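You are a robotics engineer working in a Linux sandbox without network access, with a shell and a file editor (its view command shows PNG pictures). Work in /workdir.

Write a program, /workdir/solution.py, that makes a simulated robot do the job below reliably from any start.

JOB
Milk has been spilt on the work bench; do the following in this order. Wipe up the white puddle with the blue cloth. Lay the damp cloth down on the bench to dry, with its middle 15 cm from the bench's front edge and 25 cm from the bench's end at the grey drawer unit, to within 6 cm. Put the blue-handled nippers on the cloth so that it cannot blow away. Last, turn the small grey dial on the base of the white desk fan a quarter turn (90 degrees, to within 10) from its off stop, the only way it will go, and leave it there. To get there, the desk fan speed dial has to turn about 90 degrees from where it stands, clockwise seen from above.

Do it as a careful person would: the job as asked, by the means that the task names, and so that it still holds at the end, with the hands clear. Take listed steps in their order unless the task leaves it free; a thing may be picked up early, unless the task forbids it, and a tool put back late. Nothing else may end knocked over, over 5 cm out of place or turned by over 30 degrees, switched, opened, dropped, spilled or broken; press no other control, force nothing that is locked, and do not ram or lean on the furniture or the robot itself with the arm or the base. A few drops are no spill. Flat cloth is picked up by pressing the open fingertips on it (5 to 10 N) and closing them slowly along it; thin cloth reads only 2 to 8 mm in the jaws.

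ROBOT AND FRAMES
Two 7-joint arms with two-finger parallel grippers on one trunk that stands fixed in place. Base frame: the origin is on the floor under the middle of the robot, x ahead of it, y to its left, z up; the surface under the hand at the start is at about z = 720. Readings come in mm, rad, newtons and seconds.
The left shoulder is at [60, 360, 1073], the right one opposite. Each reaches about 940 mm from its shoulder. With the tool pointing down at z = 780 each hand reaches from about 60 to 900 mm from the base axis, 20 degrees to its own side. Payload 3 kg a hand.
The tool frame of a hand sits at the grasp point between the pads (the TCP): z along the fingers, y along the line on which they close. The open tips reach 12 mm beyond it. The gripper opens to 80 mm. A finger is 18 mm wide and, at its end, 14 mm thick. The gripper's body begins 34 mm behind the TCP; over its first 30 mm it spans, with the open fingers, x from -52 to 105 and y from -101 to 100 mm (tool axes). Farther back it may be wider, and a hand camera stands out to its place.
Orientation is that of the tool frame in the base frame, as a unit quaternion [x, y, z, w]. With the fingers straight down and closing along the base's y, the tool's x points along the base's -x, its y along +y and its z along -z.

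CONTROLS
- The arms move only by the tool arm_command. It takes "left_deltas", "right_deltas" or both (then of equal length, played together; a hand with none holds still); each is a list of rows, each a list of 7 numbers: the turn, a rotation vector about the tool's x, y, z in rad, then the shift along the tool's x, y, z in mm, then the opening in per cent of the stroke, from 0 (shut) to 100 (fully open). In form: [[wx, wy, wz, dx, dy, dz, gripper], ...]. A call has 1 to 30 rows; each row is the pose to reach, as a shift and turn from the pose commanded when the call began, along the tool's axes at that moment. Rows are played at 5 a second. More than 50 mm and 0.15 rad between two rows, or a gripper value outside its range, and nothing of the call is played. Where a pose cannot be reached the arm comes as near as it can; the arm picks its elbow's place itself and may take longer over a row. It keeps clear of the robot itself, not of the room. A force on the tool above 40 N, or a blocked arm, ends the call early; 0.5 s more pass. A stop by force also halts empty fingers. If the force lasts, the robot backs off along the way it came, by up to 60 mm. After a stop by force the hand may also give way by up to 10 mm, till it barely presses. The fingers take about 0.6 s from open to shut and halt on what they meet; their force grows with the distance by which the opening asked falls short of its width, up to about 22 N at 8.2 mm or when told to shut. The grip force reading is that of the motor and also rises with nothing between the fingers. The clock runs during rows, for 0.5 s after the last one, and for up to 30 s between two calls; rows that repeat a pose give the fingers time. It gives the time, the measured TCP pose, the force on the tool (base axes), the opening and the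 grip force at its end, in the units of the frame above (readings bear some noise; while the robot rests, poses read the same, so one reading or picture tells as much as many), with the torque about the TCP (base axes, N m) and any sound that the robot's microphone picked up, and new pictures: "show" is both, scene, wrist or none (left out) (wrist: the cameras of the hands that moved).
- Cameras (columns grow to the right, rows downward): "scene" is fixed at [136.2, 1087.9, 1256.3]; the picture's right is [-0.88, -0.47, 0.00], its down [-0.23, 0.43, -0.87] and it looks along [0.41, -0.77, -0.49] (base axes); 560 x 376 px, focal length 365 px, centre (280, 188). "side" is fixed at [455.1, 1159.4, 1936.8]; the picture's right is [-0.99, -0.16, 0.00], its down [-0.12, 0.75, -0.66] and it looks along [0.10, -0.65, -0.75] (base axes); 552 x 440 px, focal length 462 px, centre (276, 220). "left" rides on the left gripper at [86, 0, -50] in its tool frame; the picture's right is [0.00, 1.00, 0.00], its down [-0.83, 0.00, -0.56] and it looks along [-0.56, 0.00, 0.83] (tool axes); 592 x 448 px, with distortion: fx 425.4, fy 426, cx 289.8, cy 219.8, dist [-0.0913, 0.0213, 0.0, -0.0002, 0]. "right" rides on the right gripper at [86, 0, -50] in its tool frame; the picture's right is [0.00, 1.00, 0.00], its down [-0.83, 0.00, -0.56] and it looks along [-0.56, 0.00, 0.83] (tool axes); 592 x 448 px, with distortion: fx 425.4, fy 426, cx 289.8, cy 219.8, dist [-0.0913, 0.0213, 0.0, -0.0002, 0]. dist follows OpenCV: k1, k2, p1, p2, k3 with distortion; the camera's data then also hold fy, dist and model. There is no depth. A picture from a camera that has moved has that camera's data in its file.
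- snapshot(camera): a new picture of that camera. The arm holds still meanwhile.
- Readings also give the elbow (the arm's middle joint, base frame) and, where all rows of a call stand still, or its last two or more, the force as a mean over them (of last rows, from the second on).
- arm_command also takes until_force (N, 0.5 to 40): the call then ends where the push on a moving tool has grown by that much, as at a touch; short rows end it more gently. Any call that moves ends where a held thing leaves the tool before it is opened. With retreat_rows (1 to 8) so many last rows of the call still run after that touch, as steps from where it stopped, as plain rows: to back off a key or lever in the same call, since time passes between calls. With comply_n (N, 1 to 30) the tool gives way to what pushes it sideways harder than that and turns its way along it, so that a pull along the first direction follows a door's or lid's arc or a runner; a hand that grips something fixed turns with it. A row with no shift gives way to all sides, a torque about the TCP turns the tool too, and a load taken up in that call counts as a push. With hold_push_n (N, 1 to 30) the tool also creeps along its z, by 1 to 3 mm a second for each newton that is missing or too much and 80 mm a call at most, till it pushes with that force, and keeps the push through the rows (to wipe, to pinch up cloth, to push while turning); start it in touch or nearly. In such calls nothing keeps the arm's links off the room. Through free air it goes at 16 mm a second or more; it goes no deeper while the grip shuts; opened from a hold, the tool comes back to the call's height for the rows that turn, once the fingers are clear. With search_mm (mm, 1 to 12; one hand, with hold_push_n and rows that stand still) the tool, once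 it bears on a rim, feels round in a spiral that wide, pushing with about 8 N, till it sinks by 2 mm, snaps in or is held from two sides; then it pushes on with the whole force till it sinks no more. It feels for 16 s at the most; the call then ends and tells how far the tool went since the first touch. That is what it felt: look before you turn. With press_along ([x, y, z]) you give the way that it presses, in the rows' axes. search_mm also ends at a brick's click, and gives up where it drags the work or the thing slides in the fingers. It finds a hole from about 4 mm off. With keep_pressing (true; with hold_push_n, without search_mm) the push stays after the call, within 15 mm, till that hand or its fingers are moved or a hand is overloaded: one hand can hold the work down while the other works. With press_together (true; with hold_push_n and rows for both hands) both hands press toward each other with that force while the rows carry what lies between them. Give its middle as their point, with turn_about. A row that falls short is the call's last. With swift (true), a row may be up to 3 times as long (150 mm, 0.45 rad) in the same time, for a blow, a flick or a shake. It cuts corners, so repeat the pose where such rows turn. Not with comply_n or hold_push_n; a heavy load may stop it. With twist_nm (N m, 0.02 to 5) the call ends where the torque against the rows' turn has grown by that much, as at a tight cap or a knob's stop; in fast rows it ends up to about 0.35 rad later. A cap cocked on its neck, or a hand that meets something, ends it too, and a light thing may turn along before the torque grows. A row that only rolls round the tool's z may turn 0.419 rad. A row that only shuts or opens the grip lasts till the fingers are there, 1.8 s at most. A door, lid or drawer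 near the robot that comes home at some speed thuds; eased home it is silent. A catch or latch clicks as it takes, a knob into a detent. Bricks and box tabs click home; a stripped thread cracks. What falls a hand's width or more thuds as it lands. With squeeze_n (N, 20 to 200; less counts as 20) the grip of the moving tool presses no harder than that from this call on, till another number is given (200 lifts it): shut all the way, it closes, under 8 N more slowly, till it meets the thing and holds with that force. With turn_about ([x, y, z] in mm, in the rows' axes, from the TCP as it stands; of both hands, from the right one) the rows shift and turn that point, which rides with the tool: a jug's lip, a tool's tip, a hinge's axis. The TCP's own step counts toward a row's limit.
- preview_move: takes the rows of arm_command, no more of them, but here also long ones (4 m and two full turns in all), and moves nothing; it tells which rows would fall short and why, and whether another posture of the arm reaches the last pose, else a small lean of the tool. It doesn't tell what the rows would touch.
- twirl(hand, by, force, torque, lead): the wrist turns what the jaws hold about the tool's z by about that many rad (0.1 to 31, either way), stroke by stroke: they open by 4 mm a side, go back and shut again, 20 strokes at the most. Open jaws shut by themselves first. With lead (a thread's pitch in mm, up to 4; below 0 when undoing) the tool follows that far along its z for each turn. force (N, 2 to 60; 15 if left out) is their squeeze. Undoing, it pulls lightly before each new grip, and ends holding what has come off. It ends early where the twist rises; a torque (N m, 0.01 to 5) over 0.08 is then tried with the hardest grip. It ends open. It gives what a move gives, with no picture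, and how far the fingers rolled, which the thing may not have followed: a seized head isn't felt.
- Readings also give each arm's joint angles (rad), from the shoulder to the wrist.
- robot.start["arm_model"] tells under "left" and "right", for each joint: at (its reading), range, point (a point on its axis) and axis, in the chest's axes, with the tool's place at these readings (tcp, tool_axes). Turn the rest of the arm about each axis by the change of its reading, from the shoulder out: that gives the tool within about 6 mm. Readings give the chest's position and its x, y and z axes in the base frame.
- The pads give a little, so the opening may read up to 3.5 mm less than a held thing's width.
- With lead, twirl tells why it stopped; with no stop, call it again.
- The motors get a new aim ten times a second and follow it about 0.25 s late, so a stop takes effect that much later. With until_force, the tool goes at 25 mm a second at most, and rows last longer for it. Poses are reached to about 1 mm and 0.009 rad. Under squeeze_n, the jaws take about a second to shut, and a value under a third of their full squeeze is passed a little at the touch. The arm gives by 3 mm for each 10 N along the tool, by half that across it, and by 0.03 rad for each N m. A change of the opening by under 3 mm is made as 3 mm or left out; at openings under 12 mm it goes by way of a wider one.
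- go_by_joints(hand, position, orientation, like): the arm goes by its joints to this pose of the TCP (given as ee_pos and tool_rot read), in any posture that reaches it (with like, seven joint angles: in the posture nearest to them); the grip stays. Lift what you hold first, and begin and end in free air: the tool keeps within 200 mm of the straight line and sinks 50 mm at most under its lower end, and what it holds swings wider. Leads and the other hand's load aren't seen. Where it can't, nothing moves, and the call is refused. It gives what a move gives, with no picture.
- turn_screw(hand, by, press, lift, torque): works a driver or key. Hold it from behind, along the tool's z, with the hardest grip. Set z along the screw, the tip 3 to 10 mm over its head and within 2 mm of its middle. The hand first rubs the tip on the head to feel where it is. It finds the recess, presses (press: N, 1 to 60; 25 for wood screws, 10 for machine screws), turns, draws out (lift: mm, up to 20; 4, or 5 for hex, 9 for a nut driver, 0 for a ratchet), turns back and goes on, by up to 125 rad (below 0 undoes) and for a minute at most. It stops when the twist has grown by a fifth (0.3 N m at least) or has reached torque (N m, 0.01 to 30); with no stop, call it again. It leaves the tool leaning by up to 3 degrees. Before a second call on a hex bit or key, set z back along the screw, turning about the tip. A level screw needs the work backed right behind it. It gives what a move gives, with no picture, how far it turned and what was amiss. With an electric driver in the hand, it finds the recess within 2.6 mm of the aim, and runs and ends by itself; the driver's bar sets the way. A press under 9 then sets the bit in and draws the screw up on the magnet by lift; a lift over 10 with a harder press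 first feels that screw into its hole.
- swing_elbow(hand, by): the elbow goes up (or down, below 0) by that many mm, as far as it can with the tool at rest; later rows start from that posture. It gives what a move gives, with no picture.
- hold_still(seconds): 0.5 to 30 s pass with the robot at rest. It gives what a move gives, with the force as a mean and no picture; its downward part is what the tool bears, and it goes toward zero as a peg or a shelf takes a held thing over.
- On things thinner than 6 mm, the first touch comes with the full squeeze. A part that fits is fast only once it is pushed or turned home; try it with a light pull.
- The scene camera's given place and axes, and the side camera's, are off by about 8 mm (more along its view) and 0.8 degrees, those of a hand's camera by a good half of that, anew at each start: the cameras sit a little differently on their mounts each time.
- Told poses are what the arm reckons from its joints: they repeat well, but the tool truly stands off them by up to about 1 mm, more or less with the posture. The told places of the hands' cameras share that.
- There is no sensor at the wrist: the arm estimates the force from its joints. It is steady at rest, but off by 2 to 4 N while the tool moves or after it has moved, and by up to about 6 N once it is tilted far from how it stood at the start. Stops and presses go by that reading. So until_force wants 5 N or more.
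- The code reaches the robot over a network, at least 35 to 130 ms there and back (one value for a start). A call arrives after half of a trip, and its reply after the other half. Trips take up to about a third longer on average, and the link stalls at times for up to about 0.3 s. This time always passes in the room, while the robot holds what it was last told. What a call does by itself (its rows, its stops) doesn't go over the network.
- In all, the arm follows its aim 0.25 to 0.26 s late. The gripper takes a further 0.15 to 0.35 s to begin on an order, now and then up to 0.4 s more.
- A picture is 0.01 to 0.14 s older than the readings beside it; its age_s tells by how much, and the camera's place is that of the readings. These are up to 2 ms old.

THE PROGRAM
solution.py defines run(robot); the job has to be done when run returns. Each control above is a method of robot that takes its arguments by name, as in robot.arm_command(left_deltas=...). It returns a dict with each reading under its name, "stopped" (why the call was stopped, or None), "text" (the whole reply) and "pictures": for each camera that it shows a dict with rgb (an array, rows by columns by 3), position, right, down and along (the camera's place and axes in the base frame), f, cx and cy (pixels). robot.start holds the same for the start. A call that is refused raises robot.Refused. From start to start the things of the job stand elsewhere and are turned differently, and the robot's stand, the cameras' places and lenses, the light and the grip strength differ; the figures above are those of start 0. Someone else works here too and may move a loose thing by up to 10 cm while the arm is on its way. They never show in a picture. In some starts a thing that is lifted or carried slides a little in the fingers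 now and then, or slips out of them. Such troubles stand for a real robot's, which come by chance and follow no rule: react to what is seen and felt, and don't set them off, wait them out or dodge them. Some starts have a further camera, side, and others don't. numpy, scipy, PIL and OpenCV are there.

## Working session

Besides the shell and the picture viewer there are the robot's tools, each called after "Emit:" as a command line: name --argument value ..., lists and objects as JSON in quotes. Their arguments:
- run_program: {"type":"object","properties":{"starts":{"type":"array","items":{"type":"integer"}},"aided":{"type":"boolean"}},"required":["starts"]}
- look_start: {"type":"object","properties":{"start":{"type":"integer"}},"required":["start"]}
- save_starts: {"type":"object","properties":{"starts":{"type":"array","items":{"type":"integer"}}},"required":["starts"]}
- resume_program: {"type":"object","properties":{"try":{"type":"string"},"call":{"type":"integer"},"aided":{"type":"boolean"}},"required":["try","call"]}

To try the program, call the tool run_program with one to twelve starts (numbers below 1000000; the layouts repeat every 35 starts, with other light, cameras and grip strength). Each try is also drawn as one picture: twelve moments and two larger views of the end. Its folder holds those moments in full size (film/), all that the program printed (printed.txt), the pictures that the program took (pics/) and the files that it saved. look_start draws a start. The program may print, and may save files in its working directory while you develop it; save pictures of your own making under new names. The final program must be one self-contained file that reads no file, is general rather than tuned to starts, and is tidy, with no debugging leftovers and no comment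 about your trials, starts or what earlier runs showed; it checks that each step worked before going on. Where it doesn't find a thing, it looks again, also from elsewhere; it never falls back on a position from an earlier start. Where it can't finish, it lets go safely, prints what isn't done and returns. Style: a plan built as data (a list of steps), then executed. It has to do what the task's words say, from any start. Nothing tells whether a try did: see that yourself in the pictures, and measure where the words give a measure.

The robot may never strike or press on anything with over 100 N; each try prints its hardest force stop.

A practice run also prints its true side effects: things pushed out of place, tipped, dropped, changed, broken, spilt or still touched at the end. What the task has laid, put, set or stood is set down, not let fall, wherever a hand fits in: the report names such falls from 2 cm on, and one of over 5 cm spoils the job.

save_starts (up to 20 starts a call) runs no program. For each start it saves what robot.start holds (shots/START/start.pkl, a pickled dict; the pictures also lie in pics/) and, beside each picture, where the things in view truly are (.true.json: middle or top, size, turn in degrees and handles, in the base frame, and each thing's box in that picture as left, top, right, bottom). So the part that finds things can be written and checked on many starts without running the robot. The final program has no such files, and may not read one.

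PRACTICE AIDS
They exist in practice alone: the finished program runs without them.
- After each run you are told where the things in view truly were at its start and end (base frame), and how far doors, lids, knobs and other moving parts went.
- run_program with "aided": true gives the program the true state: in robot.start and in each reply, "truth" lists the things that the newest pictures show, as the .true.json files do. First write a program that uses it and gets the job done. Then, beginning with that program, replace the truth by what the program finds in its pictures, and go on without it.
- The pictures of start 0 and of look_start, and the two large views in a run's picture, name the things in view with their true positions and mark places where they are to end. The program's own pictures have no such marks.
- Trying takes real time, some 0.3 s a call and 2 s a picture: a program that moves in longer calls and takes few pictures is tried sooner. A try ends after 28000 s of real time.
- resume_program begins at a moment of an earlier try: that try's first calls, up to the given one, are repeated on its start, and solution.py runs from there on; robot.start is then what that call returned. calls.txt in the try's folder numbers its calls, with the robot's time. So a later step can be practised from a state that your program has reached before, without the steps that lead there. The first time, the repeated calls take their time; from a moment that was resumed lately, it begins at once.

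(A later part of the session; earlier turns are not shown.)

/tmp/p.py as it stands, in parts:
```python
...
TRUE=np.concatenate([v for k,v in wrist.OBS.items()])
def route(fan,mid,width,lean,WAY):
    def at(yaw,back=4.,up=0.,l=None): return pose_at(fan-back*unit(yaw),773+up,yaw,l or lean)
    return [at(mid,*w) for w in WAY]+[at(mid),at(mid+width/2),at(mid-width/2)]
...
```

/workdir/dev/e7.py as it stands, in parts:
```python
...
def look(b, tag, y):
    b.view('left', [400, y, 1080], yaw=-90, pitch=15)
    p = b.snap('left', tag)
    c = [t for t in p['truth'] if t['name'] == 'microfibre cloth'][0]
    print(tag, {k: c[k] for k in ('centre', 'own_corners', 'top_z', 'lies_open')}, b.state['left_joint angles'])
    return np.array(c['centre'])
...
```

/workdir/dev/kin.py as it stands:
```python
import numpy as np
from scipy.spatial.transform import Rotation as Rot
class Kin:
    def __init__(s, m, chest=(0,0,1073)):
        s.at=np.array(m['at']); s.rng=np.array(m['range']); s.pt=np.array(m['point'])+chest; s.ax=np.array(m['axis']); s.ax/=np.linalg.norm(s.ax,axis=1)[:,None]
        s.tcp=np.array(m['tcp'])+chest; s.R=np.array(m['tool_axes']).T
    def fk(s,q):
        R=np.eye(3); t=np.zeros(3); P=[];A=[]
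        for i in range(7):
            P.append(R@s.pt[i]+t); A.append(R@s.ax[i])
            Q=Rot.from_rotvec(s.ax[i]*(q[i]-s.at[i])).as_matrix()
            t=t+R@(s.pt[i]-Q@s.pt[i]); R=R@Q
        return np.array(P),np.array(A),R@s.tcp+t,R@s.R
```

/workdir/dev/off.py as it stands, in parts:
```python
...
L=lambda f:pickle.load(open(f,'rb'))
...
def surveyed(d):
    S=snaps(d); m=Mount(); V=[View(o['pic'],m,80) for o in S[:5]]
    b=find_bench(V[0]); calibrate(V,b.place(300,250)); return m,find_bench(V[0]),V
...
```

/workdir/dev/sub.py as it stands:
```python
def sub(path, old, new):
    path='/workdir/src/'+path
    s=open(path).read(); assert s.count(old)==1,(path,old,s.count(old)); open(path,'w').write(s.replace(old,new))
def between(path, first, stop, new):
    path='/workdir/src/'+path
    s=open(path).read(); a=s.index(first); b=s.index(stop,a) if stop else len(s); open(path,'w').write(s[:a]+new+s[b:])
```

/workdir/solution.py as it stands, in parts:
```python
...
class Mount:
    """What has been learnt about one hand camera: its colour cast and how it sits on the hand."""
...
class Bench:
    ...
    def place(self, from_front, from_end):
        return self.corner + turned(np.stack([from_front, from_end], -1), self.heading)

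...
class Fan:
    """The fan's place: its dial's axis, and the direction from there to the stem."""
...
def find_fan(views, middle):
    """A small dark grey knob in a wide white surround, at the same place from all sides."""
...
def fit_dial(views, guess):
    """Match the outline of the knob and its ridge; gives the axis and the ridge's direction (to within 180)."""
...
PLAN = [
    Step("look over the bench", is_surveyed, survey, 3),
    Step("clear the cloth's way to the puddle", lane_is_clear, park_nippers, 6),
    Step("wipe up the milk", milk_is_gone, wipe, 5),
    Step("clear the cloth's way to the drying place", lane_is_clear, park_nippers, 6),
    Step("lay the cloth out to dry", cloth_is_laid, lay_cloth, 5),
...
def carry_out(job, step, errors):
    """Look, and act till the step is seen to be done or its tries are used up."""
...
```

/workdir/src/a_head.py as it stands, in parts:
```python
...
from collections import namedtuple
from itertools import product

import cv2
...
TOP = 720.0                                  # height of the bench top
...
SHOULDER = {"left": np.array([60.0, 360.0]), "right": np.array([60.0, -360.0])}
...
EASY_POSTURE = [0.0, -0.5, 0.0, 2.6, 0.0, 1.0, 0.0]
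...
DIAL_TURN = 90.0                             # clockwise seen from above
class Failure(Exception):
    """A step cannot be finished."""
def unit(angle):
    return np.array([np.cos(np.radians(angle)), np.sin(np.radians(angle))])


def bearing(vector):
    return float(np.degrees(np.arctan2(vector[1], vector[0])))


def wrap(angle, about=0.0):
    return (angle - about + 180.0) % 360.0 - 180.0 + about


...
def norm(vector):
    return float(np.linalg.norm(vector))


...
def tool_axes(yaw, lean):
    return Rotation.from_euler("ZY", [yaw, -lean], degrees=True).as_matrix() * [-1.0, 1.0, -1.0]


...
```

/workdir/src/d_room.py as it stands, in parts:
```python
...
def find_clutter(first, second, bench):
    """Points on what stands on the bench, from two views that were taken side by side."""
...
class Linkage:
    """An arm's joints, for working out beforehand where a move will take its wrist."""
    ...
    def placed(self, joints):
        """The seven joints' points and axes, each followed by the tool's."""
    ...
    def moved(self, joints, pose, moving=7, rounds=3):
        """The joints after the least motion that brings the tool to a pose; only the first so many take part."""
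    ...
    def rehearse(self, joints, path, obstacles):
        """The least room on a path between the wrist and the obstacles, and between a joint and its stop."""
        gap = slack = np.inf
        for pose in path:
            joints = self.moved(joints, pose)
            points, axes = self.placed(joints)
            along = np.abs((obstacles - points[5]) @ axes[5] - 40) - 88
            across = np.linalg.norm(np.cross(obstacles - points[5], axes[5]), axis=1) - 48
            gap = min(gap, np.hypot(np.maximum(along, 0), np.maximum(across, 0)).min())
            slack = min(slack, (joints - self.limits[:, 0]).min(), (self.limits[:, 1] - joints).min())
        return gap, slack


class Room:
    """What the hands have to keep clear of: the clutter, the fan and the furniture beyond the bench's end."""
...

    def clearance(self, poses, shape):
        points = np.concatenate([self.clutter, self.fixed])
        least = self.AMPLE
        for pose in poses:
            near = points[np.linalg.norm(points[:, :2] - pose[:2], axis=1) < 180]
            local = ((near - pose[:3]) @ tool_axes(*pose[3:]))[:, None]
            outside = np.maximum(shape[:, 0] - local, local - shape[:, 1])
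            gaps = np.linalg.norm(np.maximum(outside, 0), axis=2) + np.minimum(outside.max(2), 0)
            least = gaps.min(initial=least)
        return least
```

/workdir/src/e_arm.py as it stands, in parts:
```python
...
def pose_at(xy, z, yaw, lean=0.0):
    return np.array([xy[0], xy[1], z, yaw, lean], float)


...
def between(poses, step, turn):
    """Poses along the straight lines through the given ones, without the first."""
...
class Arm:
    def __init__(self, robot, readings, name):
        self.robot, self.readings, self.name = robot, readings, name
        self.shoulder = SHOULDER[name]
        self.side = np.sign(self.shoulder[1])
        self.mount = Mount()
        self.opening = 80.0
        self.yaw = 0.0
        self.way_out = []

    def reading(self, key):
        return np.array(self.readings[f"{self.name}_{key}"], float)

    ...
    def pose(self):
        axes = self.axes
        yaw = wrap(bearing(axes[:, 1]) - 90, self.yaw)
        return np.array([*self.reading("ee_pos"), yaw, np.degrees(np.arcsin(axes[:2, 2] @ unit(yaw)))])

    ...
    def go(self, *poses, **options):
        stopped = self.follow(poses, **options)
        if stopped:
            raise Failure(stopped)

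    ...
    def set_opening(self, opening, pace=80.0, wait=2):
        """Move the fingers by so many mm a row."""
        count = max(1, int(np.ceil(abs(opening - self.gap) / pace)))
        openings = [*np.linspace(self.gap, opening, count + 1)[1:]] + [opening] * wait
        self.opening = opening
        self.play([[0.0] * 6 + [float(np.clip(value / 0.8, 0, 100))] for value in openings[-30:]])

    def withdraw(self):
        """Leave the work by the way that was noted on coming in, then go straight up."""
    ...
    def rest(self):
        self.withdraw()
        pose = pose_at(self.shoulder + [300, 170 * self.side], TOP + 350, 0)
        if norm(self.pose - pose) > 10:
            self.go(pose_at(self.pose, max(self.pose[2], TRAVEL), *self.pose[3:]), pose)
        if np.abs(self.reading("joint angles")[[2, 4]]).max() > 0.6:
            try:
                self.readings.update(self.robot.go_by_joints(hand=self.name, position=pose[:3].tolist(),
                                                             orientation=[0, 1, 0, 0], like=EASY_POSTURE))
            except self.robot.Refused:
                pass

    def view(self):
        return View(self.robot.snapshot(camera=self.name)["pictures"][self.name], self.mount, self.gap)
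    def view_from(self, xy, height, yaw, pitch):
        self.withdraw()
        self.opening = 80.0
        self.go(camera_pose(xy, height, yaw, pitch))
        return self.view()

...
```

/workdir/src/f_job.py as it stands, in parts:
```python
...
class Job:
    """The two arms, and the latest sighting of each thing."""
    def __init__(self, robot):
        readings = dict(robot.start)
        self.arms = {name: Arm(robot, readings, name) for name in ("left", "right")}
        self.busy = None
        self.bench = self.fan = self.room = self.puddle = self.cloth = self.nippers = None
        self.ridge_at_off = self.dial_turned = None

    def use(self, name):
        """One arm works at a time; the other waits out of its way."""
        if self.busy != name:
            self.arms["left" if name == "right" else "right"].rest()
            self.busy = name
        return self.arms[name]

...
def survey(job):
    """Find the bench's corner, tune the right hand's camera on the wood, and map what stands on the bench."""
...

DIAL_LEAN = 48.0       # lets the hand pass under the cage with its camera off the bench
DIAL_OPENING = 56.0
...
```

```bash
cd /workdir && cat > /tmp/p2.py <<'E'
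exec(open('/tmp/p.py').read().split("if __name__")[0])
WAY=[(170,150,29),(110,60,34),(55,14,41),(4,4,None)]
for off in ([0,0],[0,150],[-50,150],[-50,0],[-50,-150],[0,-150]):
    off=np.array([*off,0.]); print('shift',off); fan=np.array([835,-300])+off[:2]; T=TRUE+off
    for width,lean in((30,46),(22.5,46)):
      res=[]
      for mid in (0,7,14):
        R=route(fan,mid,width,lean,WAY); path=between([R[4],R[5],R[6],*R[4::-1]],25,6)
        for j7 in np.arange(-1.0,0.5,0.15):
            q=LK.moved(np.array([np.radians(bearing(R[0][:2]-SHOULDER['right'])),1.05,0,1.65,0,-0.35,j7]),R[4],6,12)
            if norm(LK.placed(q)[0][7]-R[4][:3])>1: continue
            g,s=LK.rehearse(q,path,T[::2]); q0=q; J=[]
            for p in path: q=LK.moved(q,p); J.append(q[5])
            res.append((min(g,300*s),mid,j7,g,s,q0,q,min(J),max(J)))
      for m in (0,7,14):
        r=max((r for r in res if r[1]==m),key=lambda r:r[0]); print('  w%.0f m%2d j7 %.2f g%.0f s%.2f'%(width,*r[1:5]),r[5].round(1),r[6].round(1),'j6 %.2f..%.2f'%r[7:])
E
python3 /tmp/p2.py
```

```text
shift [0. 0. 0.]
  w30 m 0 j7 -1.00 g44 s0.19 [-0.   1.1  0.3  1.5  0.9 -0.4 -1. ] [ 0.8  0.4 -0.6  2.3  0.8  0.1 -0.5] j6 -0.38..0.10
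  w30 m 7 j7 -0.85 g49 s0.21 [-0.1  1.1  0.4  1.6  0.6 -0.4 -0.8] [ 0.4  0.3 -0.2  2.3  0.7  0.1 -0.6] j6 -0.36..0.07
  w30 m14 j7 -1.00 g61 s0.20 [-0.3  1.1  0.5  1.6  0.5 -0.3 -1. ] [ 0.   0.3  0.1  2.3  0.6  0.1 -0.8] j6 -0.37..0.09
  w22 m 0 j7 -0.70 g43 s0.21 [ 0.   1.1  0.2  1.5  0.7 -0.4 -0.7] [ 0.8  0.4 -0.6  2.3  0.8  0.1 -0.5] j6 -0.37..0.09
  w22 m 7 j7 -0.85 g55 s0.21 [-0.1  1.1  0.4  1.6  0.6 -0.4 -0.8] [ 0.4  0.3 -0.2  2.3  0.7  0.1 -0.6] j6 -0.36..0.07
  w22 m14 j7 -1.00 g64 s0.21 [-0.3  1.1  0.5  1.6  0.5 -0.3 -1. ] [ 0.   0.3  0.1  2.3  0.6  0.1 -0.8] j6 -0.37..0.09
shift [  0. 150.   0.]
  w30 m 0 j7 0.35 g26 s0.32 [ 0.6  1.2 -0.4  1.5  0.2 -0.2  0.4] [ 1.   0.4 -0.6  2.2  0.2  0.1  0.3] j6 -0.26..0.12
  w30 m 7 j7 -1.00 g31 s0.31 [ 0.5  1.2 -0.1  1.3  1.3 -0.2 -1. ] [ 1.2  0.5 -0.8  2.2  0.9  0.2 -0.5] j6 -0.26..0.20
  w30 m14 j7 -0.85 g50 s0.29 [ 0.2  1.1  0.2  1.4  0.8 -0.3 -0.8] [ 0.9  0.4 -0.5  2.2  0.9  0.1 -0.6] j6 -0.29..0.15
  w22 m 0 j7 0.35 g29 s0.32 [ 0.6  1.2 -0.4  1.5  0.2 -0.2  0.4] [ 1.   0.4 -0.6  2.2  0.2  0.1  0.3] j6 -0.25..0.12
  w22 m 7 j7 -1.00 g44 s0.32 [ 0.5  1.2 -0.1  1.3  1.3 -0.2 -1. ] [ 1.2  0.5 -0.8  2.2  0.9  0.2 -0.5] j6 -0.25..0.20
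  w22 m14 j7 -1.00 g65 s0.28 [ 0.2  1.1  0.2  1.3  0.9 -0.3 -1. ] [ 0.9  0.4 -0.6  2.2  0.9  0.2 -0.7] j6 -0.30..0.16
shift [-50. 150.   0.]
  w30 m 0 j7 0.35 g20 s0.18 [ 0.7  1.1 -0.4  1.7  0.2 -0.3  0.4] [ 1.2  0.4 -0.8  2.4  0.3  0.1  0.2] j6 -0.39..0.07
  w30 m 7 j7 -0.85 g32 s0.12 [ 0.2  1.1  0.3  1.6  0.9 -0.5 -0.8] [ 1.3  0.4 -0.9  2.3  1.   0.1 -0.5] j6 -0.46..0.14
  w30 m14 j7 -0.85 g40 s0.12 [ 0.1  1.1  0.4  1.6  0.7 -0.4 -0.8] [ 0.9  0.3 -0.5  2.4  0.8  0.  -0.6] j6 -0.45..0.04
  w22 m 0 j7 -0.55 g34 s0.16 [ 0.5  1.1 -0.1  1.6  1.  -0.4 -0.5] [ 1.5  0.6 -1.   2.3  1.   0.2 -0.3] j6 -0.42..0.20
  w22 m 7 j7 -0.85 g52 s0.12 [ 0.2  1.1  0.3  1.6  0.9 -0.5 -0.8] [ 1.2  0.4 -0.8  2.3  0.8  0.1 -0.4] j6 -0.46..0.08
  w22 m14 j7 -0.85 g41 s0.12 [ 0.1  1.1  0.4  1.6  0.7 -0.4 -0.8] [ 0.9  0.3 -0.5  2.4  0.8  0.  -0.6] j6 -0.46..0.05
shift [-50.   0.   0.]
  w30 m 0 j7 -0.55 g31 s0.08 [-0.   1.   0.3  1.8  0.5 -0.5 -0.5] [ 0.8  0.2 -0.6  2.5  0.7 -0.  -0.4] j6 -0.50..-0.00
  w30 m 7 j7 -0.10 g25 s0.12 [ 0.   1.   0.1  1.8 -0.  -0.5 -0.1] [-0.1  0.2  0.2  2.5 -0.  -0.  -0.1] j6 -0.46..-0.05
  w30 m14 j7 -0.10 g30 s0.12 [-0.1  1.   0.2  1.8 -0.2 -0.4 -0.1] [-0.8  0.3  0.7  2.5 -0.3 -0.  -0. ] j6 -0.46..-0.01
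  w22 m 0 j7 -0.10 g26 s0.12 [ 0.1  1.  -0.   1.8  0.2 -0.5 -0.1] [ 0.6  0.2 -0.5  2.5  0.3 -0.  -0.1] j6 -0.46..-0.03
  w22 m 7 j7 0.05 g27 s0.12 [ 0.1  1.  -0.   1.8 -0.1 -0.5  0.1] [-0.2  0.2  0.2  2.5 -0.2 -0.   0.1] j6 -0.46..-0.05
  w22 m14 j7 -0.10 g29 s0.12 [-0.1  1.   0.2  1.8 -0.2 -0.4 -0.1] [-0.7  0.3  0.7  2.5 -0.3 -0.  -0. ] j6 -0.46..-0.01
shift [ -50. -150.    0.]
  w30 m 0 j7 -0.55 g37 s0.10 [-0.4  1.   0.4  1.8  0.2 -0.4 -0.5] [-0.5  0.2  0.4  2.5  0.3 -0.  -0.5] j6 -0.48..-0.02
  w30 m 7 j7 -0.55 g29 s0.11 [-0.6  1.   0.5  1.8 -0.  -0.4 -0.5] [-1.   0.3  0.8  2.5  0.   0.  -0.4] j6 -0.47..0.01
  w30 m14 j7 -0.85 g46 s0.13 [-0.7  1.1  0.6  1.8  0.  -0.3 -0.8] [-1.2  0.3  0.9  2.4  0.2  0.1 -0.7] j6 -0.45..0.09
  w22 m 0 j7 -0.55 g42 s0.10 [-0.4  1.   0.4  1.8  0.2 -0.4 -0.5] [-0.5  0.2  0.4  2.5  0.3 -0.  -0.5] j6 -0.48..-0.02
  w22 m 7 j7 -0.70 g44 s0.11 [-0.6  1.   0.5  1.8  0.1 -0.4 -0.7] [-0.9  0.3  0.7  2.5  0.2  0.  -0.6] j6 -0.47..0.02
  w22 m14 j7 -0.85 g47 s0.15 [-0.7  1.1  0.6  1.8  0.  -0.3 -0.8] [-1.1  0.3  0.9  2.4  0.2  0.1 -0.7] j6 -0.42..0.09
shift [   0. -150.    0.]
  w30 m 0 j7 -0.70 g38 s0.24 [-0.4  1.1  0.4  1.6  0.4 -0.3 -0.7] [-0.2  0.3  0.1  2.3  0.5  0.1 -0.6] j6 -0.34..0.05
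  w30 m 7 j7 -0.85 g48 s0.23 [-0.5  1.1  0.5  1.6  0.3 -0.3 -0.8] [-0.5  0.3  0.4  2.3  0.4  0.1 -0.7] j6 -0.34..0.09
  w30 m14 j7 -1.00 g61 s0.25 [-0.6  1.2  0.6  1.6  0.2 -0.2 -1. ] [-0.8  0.4  0.6  2.2  0.3  0.2 -0.8] j6 -0.32..0.16
  w22 m 0 j7 -0.85 g43 s0.23 [-0.4  1.1  0.4  1.6  0.5 -0.3 -0.8] [-0.1  0.3  0.   2.3  0.6  0.1 -0.7] j6 -0.35..0.07
  w22 m 7 j7 -1.00 g55 s0.23 [-0.5  1.1  0.6  1.6  0.4 -0.3 -1. ] [-0.4  0.3  0.3  2.3  0.5  0.1 -0.8] j6 -0.34..0.11
  w22 m14 j7 -1.00 g67 s0.28 [-0.6  1.2  0.6  1.6  0.2 -0.2 -1. ] [-0.7  0.4  0.5  2.2  0.4  0.2 -0.9] j6 -0.30..0.16
```

```bash
cd /workdir && cat > /tmp/e.py <<'E'
exec(open('/workdir/dev/sub.py').read())
sub('d_room.py','''        """The least room on a path between the wrist and the obstacles, and between a joint and its stop."""
        gap = slack = np.inf
''','''        """The least room on a path, between the wrist and obstacles or a joint and its stop, and the last joints."""
        room = np.inf
''')
sub('d_room.py','''            gap = min(gap, np.hypot(np.maximum(along, 0), np.maximum(across, 0)).min())
            slack = min(slack, (joints - self.limits[:, 0]).min(), (self.limits[:, 1] - joints).min())
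        return gap, slack
''','''            slack = min((joints - self.limits[:, 0]).min(), (self.limits[:, 1] - joints).min())
            room = min(room, np.hypot(np.maximum(along, 0), np.maximum(across, 0)).min(), 300 * slack)
        return room, joints
''')
sub('d_room.py','''    def clearance(self, poses, shape):
''','''    def tall(self):
        return np.concatenate([self.clutter[self.clutter[:, 2] > TOP + 20], self.fixed])

    def clearance(self, poses, shape):
''')
sub('e_arm.py','''        self.mount = Mount()
''','''        self.linkage = Linkage(robot.start, name)
        self.mount = Mount()
''')
sub('e_arm.py','''            try:
                self.readings.update(self.robot.go_by_joints(hand=self.name, position=pose[:3].tolist(),
                                                             orientation=[0, 1, 0, 0], like=EASY_POSTURE))
            except self.robot.Refused:
                pass
''','''            self.take_posture(pose, EASY_POSTURE)

    def take_posture(self, pose, joints):
        """Go to a pose in free air with the joints as near as may be to these, if the arm can."""
        with suppress(self.robot.Refused):
            self.readings.update(self.robot.go_by_joints(
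                hand=self.name, position=pose[:3].tolist(), like=[float(angle) for angle in joints],
                orientation=Rotation.from_matrix(tool_axes(*pose[3:])).as_quat().tolist()))
''')
sub('a_head.py','from itertools import product\n','from contextlib import suppress\nfrom itertools import product\n')
between('f_job.py','DIAL_LEAN = ',None,'''DIAL_LEAN = 46.0       # lets the hand pass under the cage with its camera off the bench
DIAL_OPENING = 56.0
STROKE = 31.0          # how far the hand can turn under the cage
WAY_OUT = ((4, 4, DIAL_LEAN), (55, 14, 41), (110, 60, 38), (200, 160, 42))    # back from the dial, up, lean


def dial_pose(fan, yaw, back=4.0, up=0.0, lean=DIAL_LEAN):
    return pose_at(fan.dial - back * unit(yaw), Fan.KNOB + 3 + up, yaw, lean)


def dial_is_turned(job):
    """Look at the dial's mark, and tell how far it has turned since the first look."""
    arm, fan = job.use("right"), job.fan
    views = [arm.view_from(fan.dial - far * unit(fan.heading + yaw), height, fan.heading + yaw, pitch)
             for far, height, yaw, pitch in ((215, 210, 25, 48), (215, 230, 0, 45))]
    fan.dial, mark = fit_dial(views, fan.dial)
    if job.mark_at_off is None:
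        job.mark_at_off = mark
        if abs(wrap(mark - fan.heading)) < 15:
            fan.heading = mark
    job.dial_turned = wrap(job.mark_at_off - mark, DIAL_TURN)
    print(f"The dial stands at {job.dial_turned:.0f} degrees.")
    return abs(job.dial_turned - DIAL_TURN) < 5


def plan_reach(job, arm):
    """The direction and the posture in which the arm has the most room to reach in and turn."""
    fan, plans = job.fan, []
    for slant in (0, 7, -7, 14, -14):
        yaw = fan.heading + slant
        poses = [dial_pose(fan, yaw + turn) for turn in (0, STROKE / 2, -STROKE / 2, 0)]
        path = between(poses + [dial_pose(fan, yaw, *place) for place in WAY_OUT], 25, 6)
        for roll in np.arange(-1.0, 0.5, 0.15):
            rough = np.array([np.radians(bearing(fan.dial - arm.shoulder)), 1.05, 0, 1.65, 0, -0.35, roll])
            joints = arm.linkage.moved(rough, poses[0], moving=6, rounds=12)
            room, joints = arm.linkage.rehearse(joints, path, job.room.tall())
            plans.append((min(room, 45) - abs(slant), yaw, joints))
    return max(plans, key=lambda plan: plan[0])[1:]


def turn_dial(job):
    """Reach in under the cage and turn the knob in short strokes, opening the fingers between them."""
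    arm, fan = job.use("right"), job.fan
    missing = DIAL_TURN - job.dial_turned
    strokes = int(np.ceil(abs(missing) / STROKE))
    yaw, posture = plan_reach(job, arm)
    first, last = (dial_pose(fan, yaw + share * missing / strokes) for share in (0.5, -0.5))
    way_out = [dial_pose(fan, yaw, *place) for place in WAY_OUT]
    arm.opening = DIAL_OPENING
    arm.go(pose_at(way_out[-1], way_out[-1][2], yaw, 10))
    arm.take_posture(way_out[-1], posture)
    path = between([arm.pose, *way_out[::-1], first, last], 25, 6)
    room = arm.linkage.rehearse(arm.reading("joint angles"), path, job.room.tall())[0]
    print("DEV", round(yaw), posture.round(2), arm.reading("joint angles").round(2), round(room))
    if room < 5:
        raise Failure("no room for the wrist")
    arm.way_out = way_out[1:]
    arm.go(*way_out[:0:-1], step=20)
    arm.go(way_out[0], step=8, until_force=8)
    arm.way_out = way_out
    for _ in range(strokes):
        arm.go(first, turn=4)
        try:
            arm.set_opening(20, pace=8, wait=3)
            if not 26 < arm.gap < 36:
                raise Failure("the fingers missed the dial")
            arm.go(last, turn=3)
        finally:
            arm.set_opening(DIAL_OPENING)
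    arm.withdraw()
''')
sub('f_job.py','self.ridge_at_off','self.mark_at_off')
E
python3 /tmp/e.py; cat > /tmp/z.py <<'E'

def run(robot):
    job = Job(robot); job.see_puddle = job.see_cloth = lambda: None
    survey(job)
    print(carry_out(job, PLAN[6], (Failure, robot.Refused)))
    job.arms['right'].rest()
E
cat src/[a-z]_*.py /tmp/z.py dev/spy.py > solution.py
cat > /tmp/p3.py <<'E'
exec(open('/workdir/dev/off.py').read())
import time,types
for d in ('012_start0','013_start45','013_start60','013_start39'):
    m,b,V=surveyed(d); fan=find_fan(V[1:],b.place(450,250)); fan.heading=0.
    job=types.SimpleNamespace(fan=fan,room=Room(find_clutter(*V[-2:],b),b,fan))
    arm=types.SimpleNamespace(shoulder=SHOULDER['right'],linkage=Linkage(L(f'runs/{d}/log.pkl')['start'],'right'))
    t=time.time(); yaw,q=plan_reach(job,arm); t=time.time()-t
    way=[dial_pose(fan,yaw,*p) for p in WAY_OUT]
    r,q2=arm.linkage.rehearse(q,between([*way[::-1],dial_pose(fan,yaw+15),dial_pose(fan,yaw-15),dial_pose(fan,yaw)],25,6),job.room.tall())
    print(d,yaw,q.round(2),q2.round(2),round(r),'%.1fs'%t,len(job.room.tall()))
E
python3 /tmp/p3.py
```

```text
012_start0 7.0 [-0.7   0.41  0.92  2.44  0.72 -0.42 -0.86] [-0.16  1.12  0.46  1.51  0.72 -0.36 -1.04] 46 1.3s 4798
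013_start45 14.0 [-0.24  0.29  0.7   2.54  0.64 -0.45 -0.58] [ 0.12  1.05  0.34  1.64  0.6  -0.43 -0.74] 35 1.4s 4822
013_start60 0.0 [-1.    0.24  0.78  2.66 -0.07 -0.4  -0.22] [-0.42  1.    0.36  1.82  0.13 -0.43 -0.49] 31 1.3s 4727
013_start39 7.0 [-0.36  0.34  0.66  2.44  0.69 -0.41 -0.68] [-0.01  1.12  0.37  1.46  0.81 -0.35 -1.  ] 49 1.2s 4669
```

Emit:
run_program --starts '[45,60,39]' --aided true

```text
start 45: the program ran to its end; ended at 81 s after 41 calls; force stops 0; side effects: none; picture: runs/014_start45/film.png
truly, at the start (base frame, mm): microfibre cloth middle [503.0, 398.0, 723.0], its own corners [[403.0, 501.0, 725.0], [398.0, 304.0, 723.0], [596.0, 298.0, 723.0], [602.0, 495.0, 724.0]], 100% lying open; bare front of the bench top [325.0, 280.0, 720.0], turned -90.0 degrees; blue end nippers middle [638.0, -149.0, 725.0], turned 93.0 degrees; desk fan speed dial middle [785.0, -150.0, 767.0], turned to 0.0 degrees (shut 0.0, open 120.0); desk fan vanes middle [813.0, -150.0, 985.0], turned to 0.0 degrees (shut 0.0, open 180.0); handle of the blue end nippers middle [657.0, -146.0, 725.0], turned to 15.0 degrees (shut 0.0, open 15.0); single runner middle [600.0, 220.0, 742.0], turned -90.0 degrees; single notch middle [555.0, 220.0, 726.0], turned -90.0 degrees; single runner middle [600.0, 175.0, 742.0], turned -70.0 degrees; single notch middle [555.0, 175.0, 726.0], turned -75.0 degrees; green tub middle [670.0, 10.0, 753.0], turned -90.0 degrees; white tub middle [700.0, 140.0, 753.0], turned -90.0 degrees; single runner middle [600.0, 130.0, 742.0], turned -50.0 degrees; parts scale tare button middle [784.0, 315.0, 739.0], slid to -0.0 (shut 0.0, open 2.0); desk fan middle [855.0, -150.0, 919.0], turned -90.0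 degrees; single notch middle [555.0, 130.0, 726.0], turned -60.0 degrees
truly, at the end (base frame, mm): microfibre cloth middle [503.0, 398.0, 723.0], its own corners [[403.0, 501.0, 725.0], [398.0, 304.0, 723.0], [596.0, 298.0, 723.0], [602.0, 495.0, 724.0]], 100% lying open; bare front of the bench top [325.0, 280.0, 720.0], turned -90.0 degrees; blue end nippers middle [638.0, -149.0, 725.0], turned 93.0 degrees; desk fan speed dial middle [784.0, -150.0, 767.0], turned to 90.0 degrees (shut 0.0, open 120.0); hand brush middle [560.0, -720.0, 929.0], turned -90.0 degrees; shaft with a handle middle [638.0, 500.0, 728.0], turned -177.0 degrees
truly, parts that move: desk fan speed dial turns from 0 (shut) to 120 (open) degrees: 0 at the start, 0 to 90 on the way, 90 at the end; desk fan vanes turns from 0 (shut) to 180 (open) degrees: 0 at the start, 0 to 31085.6 on the way, 31085.6 at the end; handle of the blue end nippers turns from 0 (shut) to 15 (open) degrees: 15 at the start, 15 to 15 on the way, 15 at the end; parts scale tare button slides from 0 (shut) to 2 (open) mm: -0 at the start, -0 to -0 on the way, -0 at the end; spare end of the long tie wire turns from -130 (shut) to 130 (open) degrees: 0 at the start, 0 to 0 on the way, 0 at the end; spare end of the long tie wire turns from -130 (shut) to 130 (open) degrees: 0 at the start, 0 to 0 on the way, 0 at the end; spare end of the long tie wire turns from -130 (shut) to 130 (open) degrees: 0 at the start, 0 to 0 on the way, 0 at the end; spare end of the long tie wire turns from -130 (shut) to 130 (open) degrees: 0 at the start, 0 to 0 on the way, 0 at the end
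The dial stands at 0 degrees.
DEV 14 [-0.23  0.29  0.69  2.54  0.65 -0.45 -0.57] [-0.2   0.28  0.65  2.54  0.61 -0.45 -0.54] 33
The dial stands at 91 degrees.
True

start 60: the program ran to its end; ended at 79 s after 41 calls; force stops 0; side effects: none; picture: runs/014_start60/film.png
truly, at the start (base frame, mm): microfibre cloth middle [502.0, 98.0, 723.0], its own corners [[403.0, 202.0, 725.0], [398.0, 5.0, 723.0], [596.0, -2.0, 723.0], [602.0, 195.0, 724.0]], 100% lying open; bare front of the bench top [325.0, -20.0, 720.0], turned -90.0 degrees; blue end nippers middle [355.0, -392.0, 725.0], turned -106.0 degrees; desk fan speed dial middle [785.0, -450.0, 767.0], turned to 0.0 degrees (shut 0.0, open 120.0); handle of the blue end nippers middle [335.0, -388.0, 725.0], turned to 15.0 degrees (shut 0.0, open 15.0); spare end of the long tie wire middle [497.0, -211.0, 720.0], turned -89.0 degrees; green tub middle [670.0, -290.0, 753.0], turned -90.0 degrees; single notch middle [555.0, -170.0, 726.0], turned -60.0 degrees; desk fan vanes middle [813.0, -450.0, 985.0], turned to 0.0 degrees (shut 0.0, open 180.0); single runner middle [600.0, -170.0, 742.0], turned -50.0 degrees; single notch middle [555.0, -125.0, 726.0], turned -75.0 degrees; spare end of the long tie wire middle [495.0, -96.0, 720.0], turned to -0.0 degrees (shut -130.0, open 130.0); single runner middle [600.0, -125.0, 742.0], turned -70.0 degrees
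truly, at the end (base frame, mm): microfibre cloth middle [502.0, 98.0, 723.0], its own corners [[403.0, 202.0, 725.0], [398.0, 5.0, 723.0], [596.0, -2.0, 723.0], [602.0, 195.0, 724.0]], 100% lying open; bare front of the bench top [325.0, -20.0, 720.0], turned -90.0 degrees; blue end nippers middle [355.0, -392.0, 725.0], turned -106.0 degrees; desk fan speed dial middle [784.0, -449.0, 767.0], turned to 89.4 degrees (shut 0.0, open 120.0); handle of the blue end nippers middle [335.0, -388.0, 725.0], turned to 15.0 degrees (shut 0.0, open 15.0); umbrella handle middle [637.0, 491.0, 732.0], turned -177.0 degrees
truly, parts that move: desk fan speed dial turns from 0 (shut) to 120 (open) degrees: 0 at the start, 0 to 89.4 on the way, 89.4 at the end; handle of the blue end nippers turns from 0 (shut) to 15 (open) degrees: 15 at the start, 15 to 15 on the way, 15 at the end; desk fan vanes turns from 0 (shut) to 180 (open) degrees: 0 at the start, 0 to 31235.5 on the way, 31235.5 at the end; spare end of the long tie wire turns from -130 (shut) to 130 (open) degrees: -0 at the start, -0 to -0 on the way, -0 at the end; parts scale tare button slides from 0 (shut) to 2 (open) mm: -0 at the start, -0 to -0 on the way, -0 at the end; spare end of the long tie wire turns from -130 (shut) to 130 (open) degrees: 0 at the start, 0 to 0 on the way, 0 at the end; spare end of the long tie wire turns from -130 (shut) to 130 (open) degrees: 0 at the start, 0 to 0 on the way, 0 at the end; spare end of the long tie wire turns from -130 (shut) to 130 (open) degrees: 0 at the start, 0 to 0 on the way, 0 at the end
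The dial stands at 0 degrees.
DEV 0 [-1.    0.24  0.78  2.66 -0.08 -0.4  -0.22] [-0.96  0.23  0.73  2.66 -0.11 -0.41 -0.18] 30
The dial stands at 91 degrees.
True

start 39: the program ran to its end; ended at 78 s after 41 calls; force stops 0; side effects: none; picture: runs/014_start39/film.png
truly, at the start (base frame, mm): microfibre cloth middle [553.0, 298.0, 723.0], its own corners [[453.0, 401.0, 725.0], [448.0, 204.0, 723.0], [646.0, 198.0, 723.0], [652.0, 395.0, 724.0]], 100% lying open; bare front of the bench top [375.0, 180.0, 720.0], turned -90.0 degrees; blue end nippers middle [556.0, -75.0, 725.0], turned 17.0 degrees; desk fan speed dial middle [835.0, -250.0, 767.0], turned to 0.0 degrees (shut 0.0, open 120.0); spare end of the long tie wire middle [525.0, 121.0, 720.0], turned to 0.0 degrees (shut -130.0, open 130.0); spare end of the long tie wire middle [545.0, 121.0, 720.0], turned to 0.0 degrees (shut -130.0, open 130.0); spare end of the long tie wire middle [565.0, 121.0, 720.0], turned to 0.0 degrees (shut -130.0, open 130.0); single notch middle [605.0, 120.0, 726.0], turned -90.0 degrees; spare end of the long tie wire middle [525.0, 104.0, 720.0], turned to -0.0 degrees (shut -130.0, open 130.0); spare end of the long tie wire middle [545.0, 104.0, 720.0], turned to -0.0 degrees (shut -130.0, open 130.0); single runner middle [650.0, 120.0, 742.0], turned -90.0 degrees; spare end of the long tie wire middle [565.0, 104.0, 720.0], turned to -0.0 degrees (shut -130.0, open 130.0); spare end of the long tie wire middle [526.0, 86.0, 720.0], turned 91.0 degrees; spare end of the long tie wire middle [546.0, 86.0, 720.0], turned 91.0 degrees; single notch middle [605.0, 75.0, 726.0], turned -75.0 degrees; shaft with a handle middle [688.0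, 400.0, 728.0], turned -177.0 degrees
truly, at the end (base frame, mm): microfibre cloth middle [553.0, 298.0, 723.0], its own corners [[453.0, 401.0, 725.0], [448.0, 204.0, 723.0], [646.0, 198.0, 723.0], [652.0, 395.0, 724.0]], 100% lying open; bare front of the bench top [375.0, 180.0, 720.0], turned -90.0 degrees; blue end nippers middle [556.0, -75.0, 725.0], turned 17.0 degrees; desk fan speed dial middle [834.0, -253.0, 767.0], turned to 90.8 degrees (shut 0.0, open 120.0)
truly, parts that move: desk fan speed dial turns from 0 (shut) to 120 (open) degrees: 0 at the start, 0 to 90.8 on the way, 90.8 at the end; spare end of the long tie wire turns from -130 (shut) to 130 (open) degrees: 0 at the start, 0 to 0 on the way, 0 at the end; spare end of the long tie wire turns from -130 (shut) to 130 (open) degrees: 0 at the start, 0 to 0 on the way, 0 at the end; spare end of the long tie wire turns from -130 (shut) to 130 (open) degrees: 0 at the start, 0 to 0 on the way, 0 at the end; spare end of the long tie wire turns from -130 (shut) to 130 (open) degrees: -0 at the start, -0 to -0 on the way, -0 at the end; spare end of the long tie wire turns from -130 (shut) to 130 (open) degrees: -0 at the start, -0 to -0 on the way, -0 at the end; spare end of the long tie wire turns from -130 (shut) to 130 (open) degrees: -0 at the start, -0 to -0 on the way, -0 at the end; desk fan vanes turns from 0 (shut) to 180 (open) degrees: 0 at the start, 0 to 28657.7 on the way, 28657.7 at the end
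The dial stands at 0 degrees.
DEV 7 [-0.34  0.34  0.66  2.43  0.72 -0.41 -0.69] [-0.31  0.33  0.62  2.44  0.67 -0.4  -0.64] 44
The dial stands at 90 degrees.
True
```

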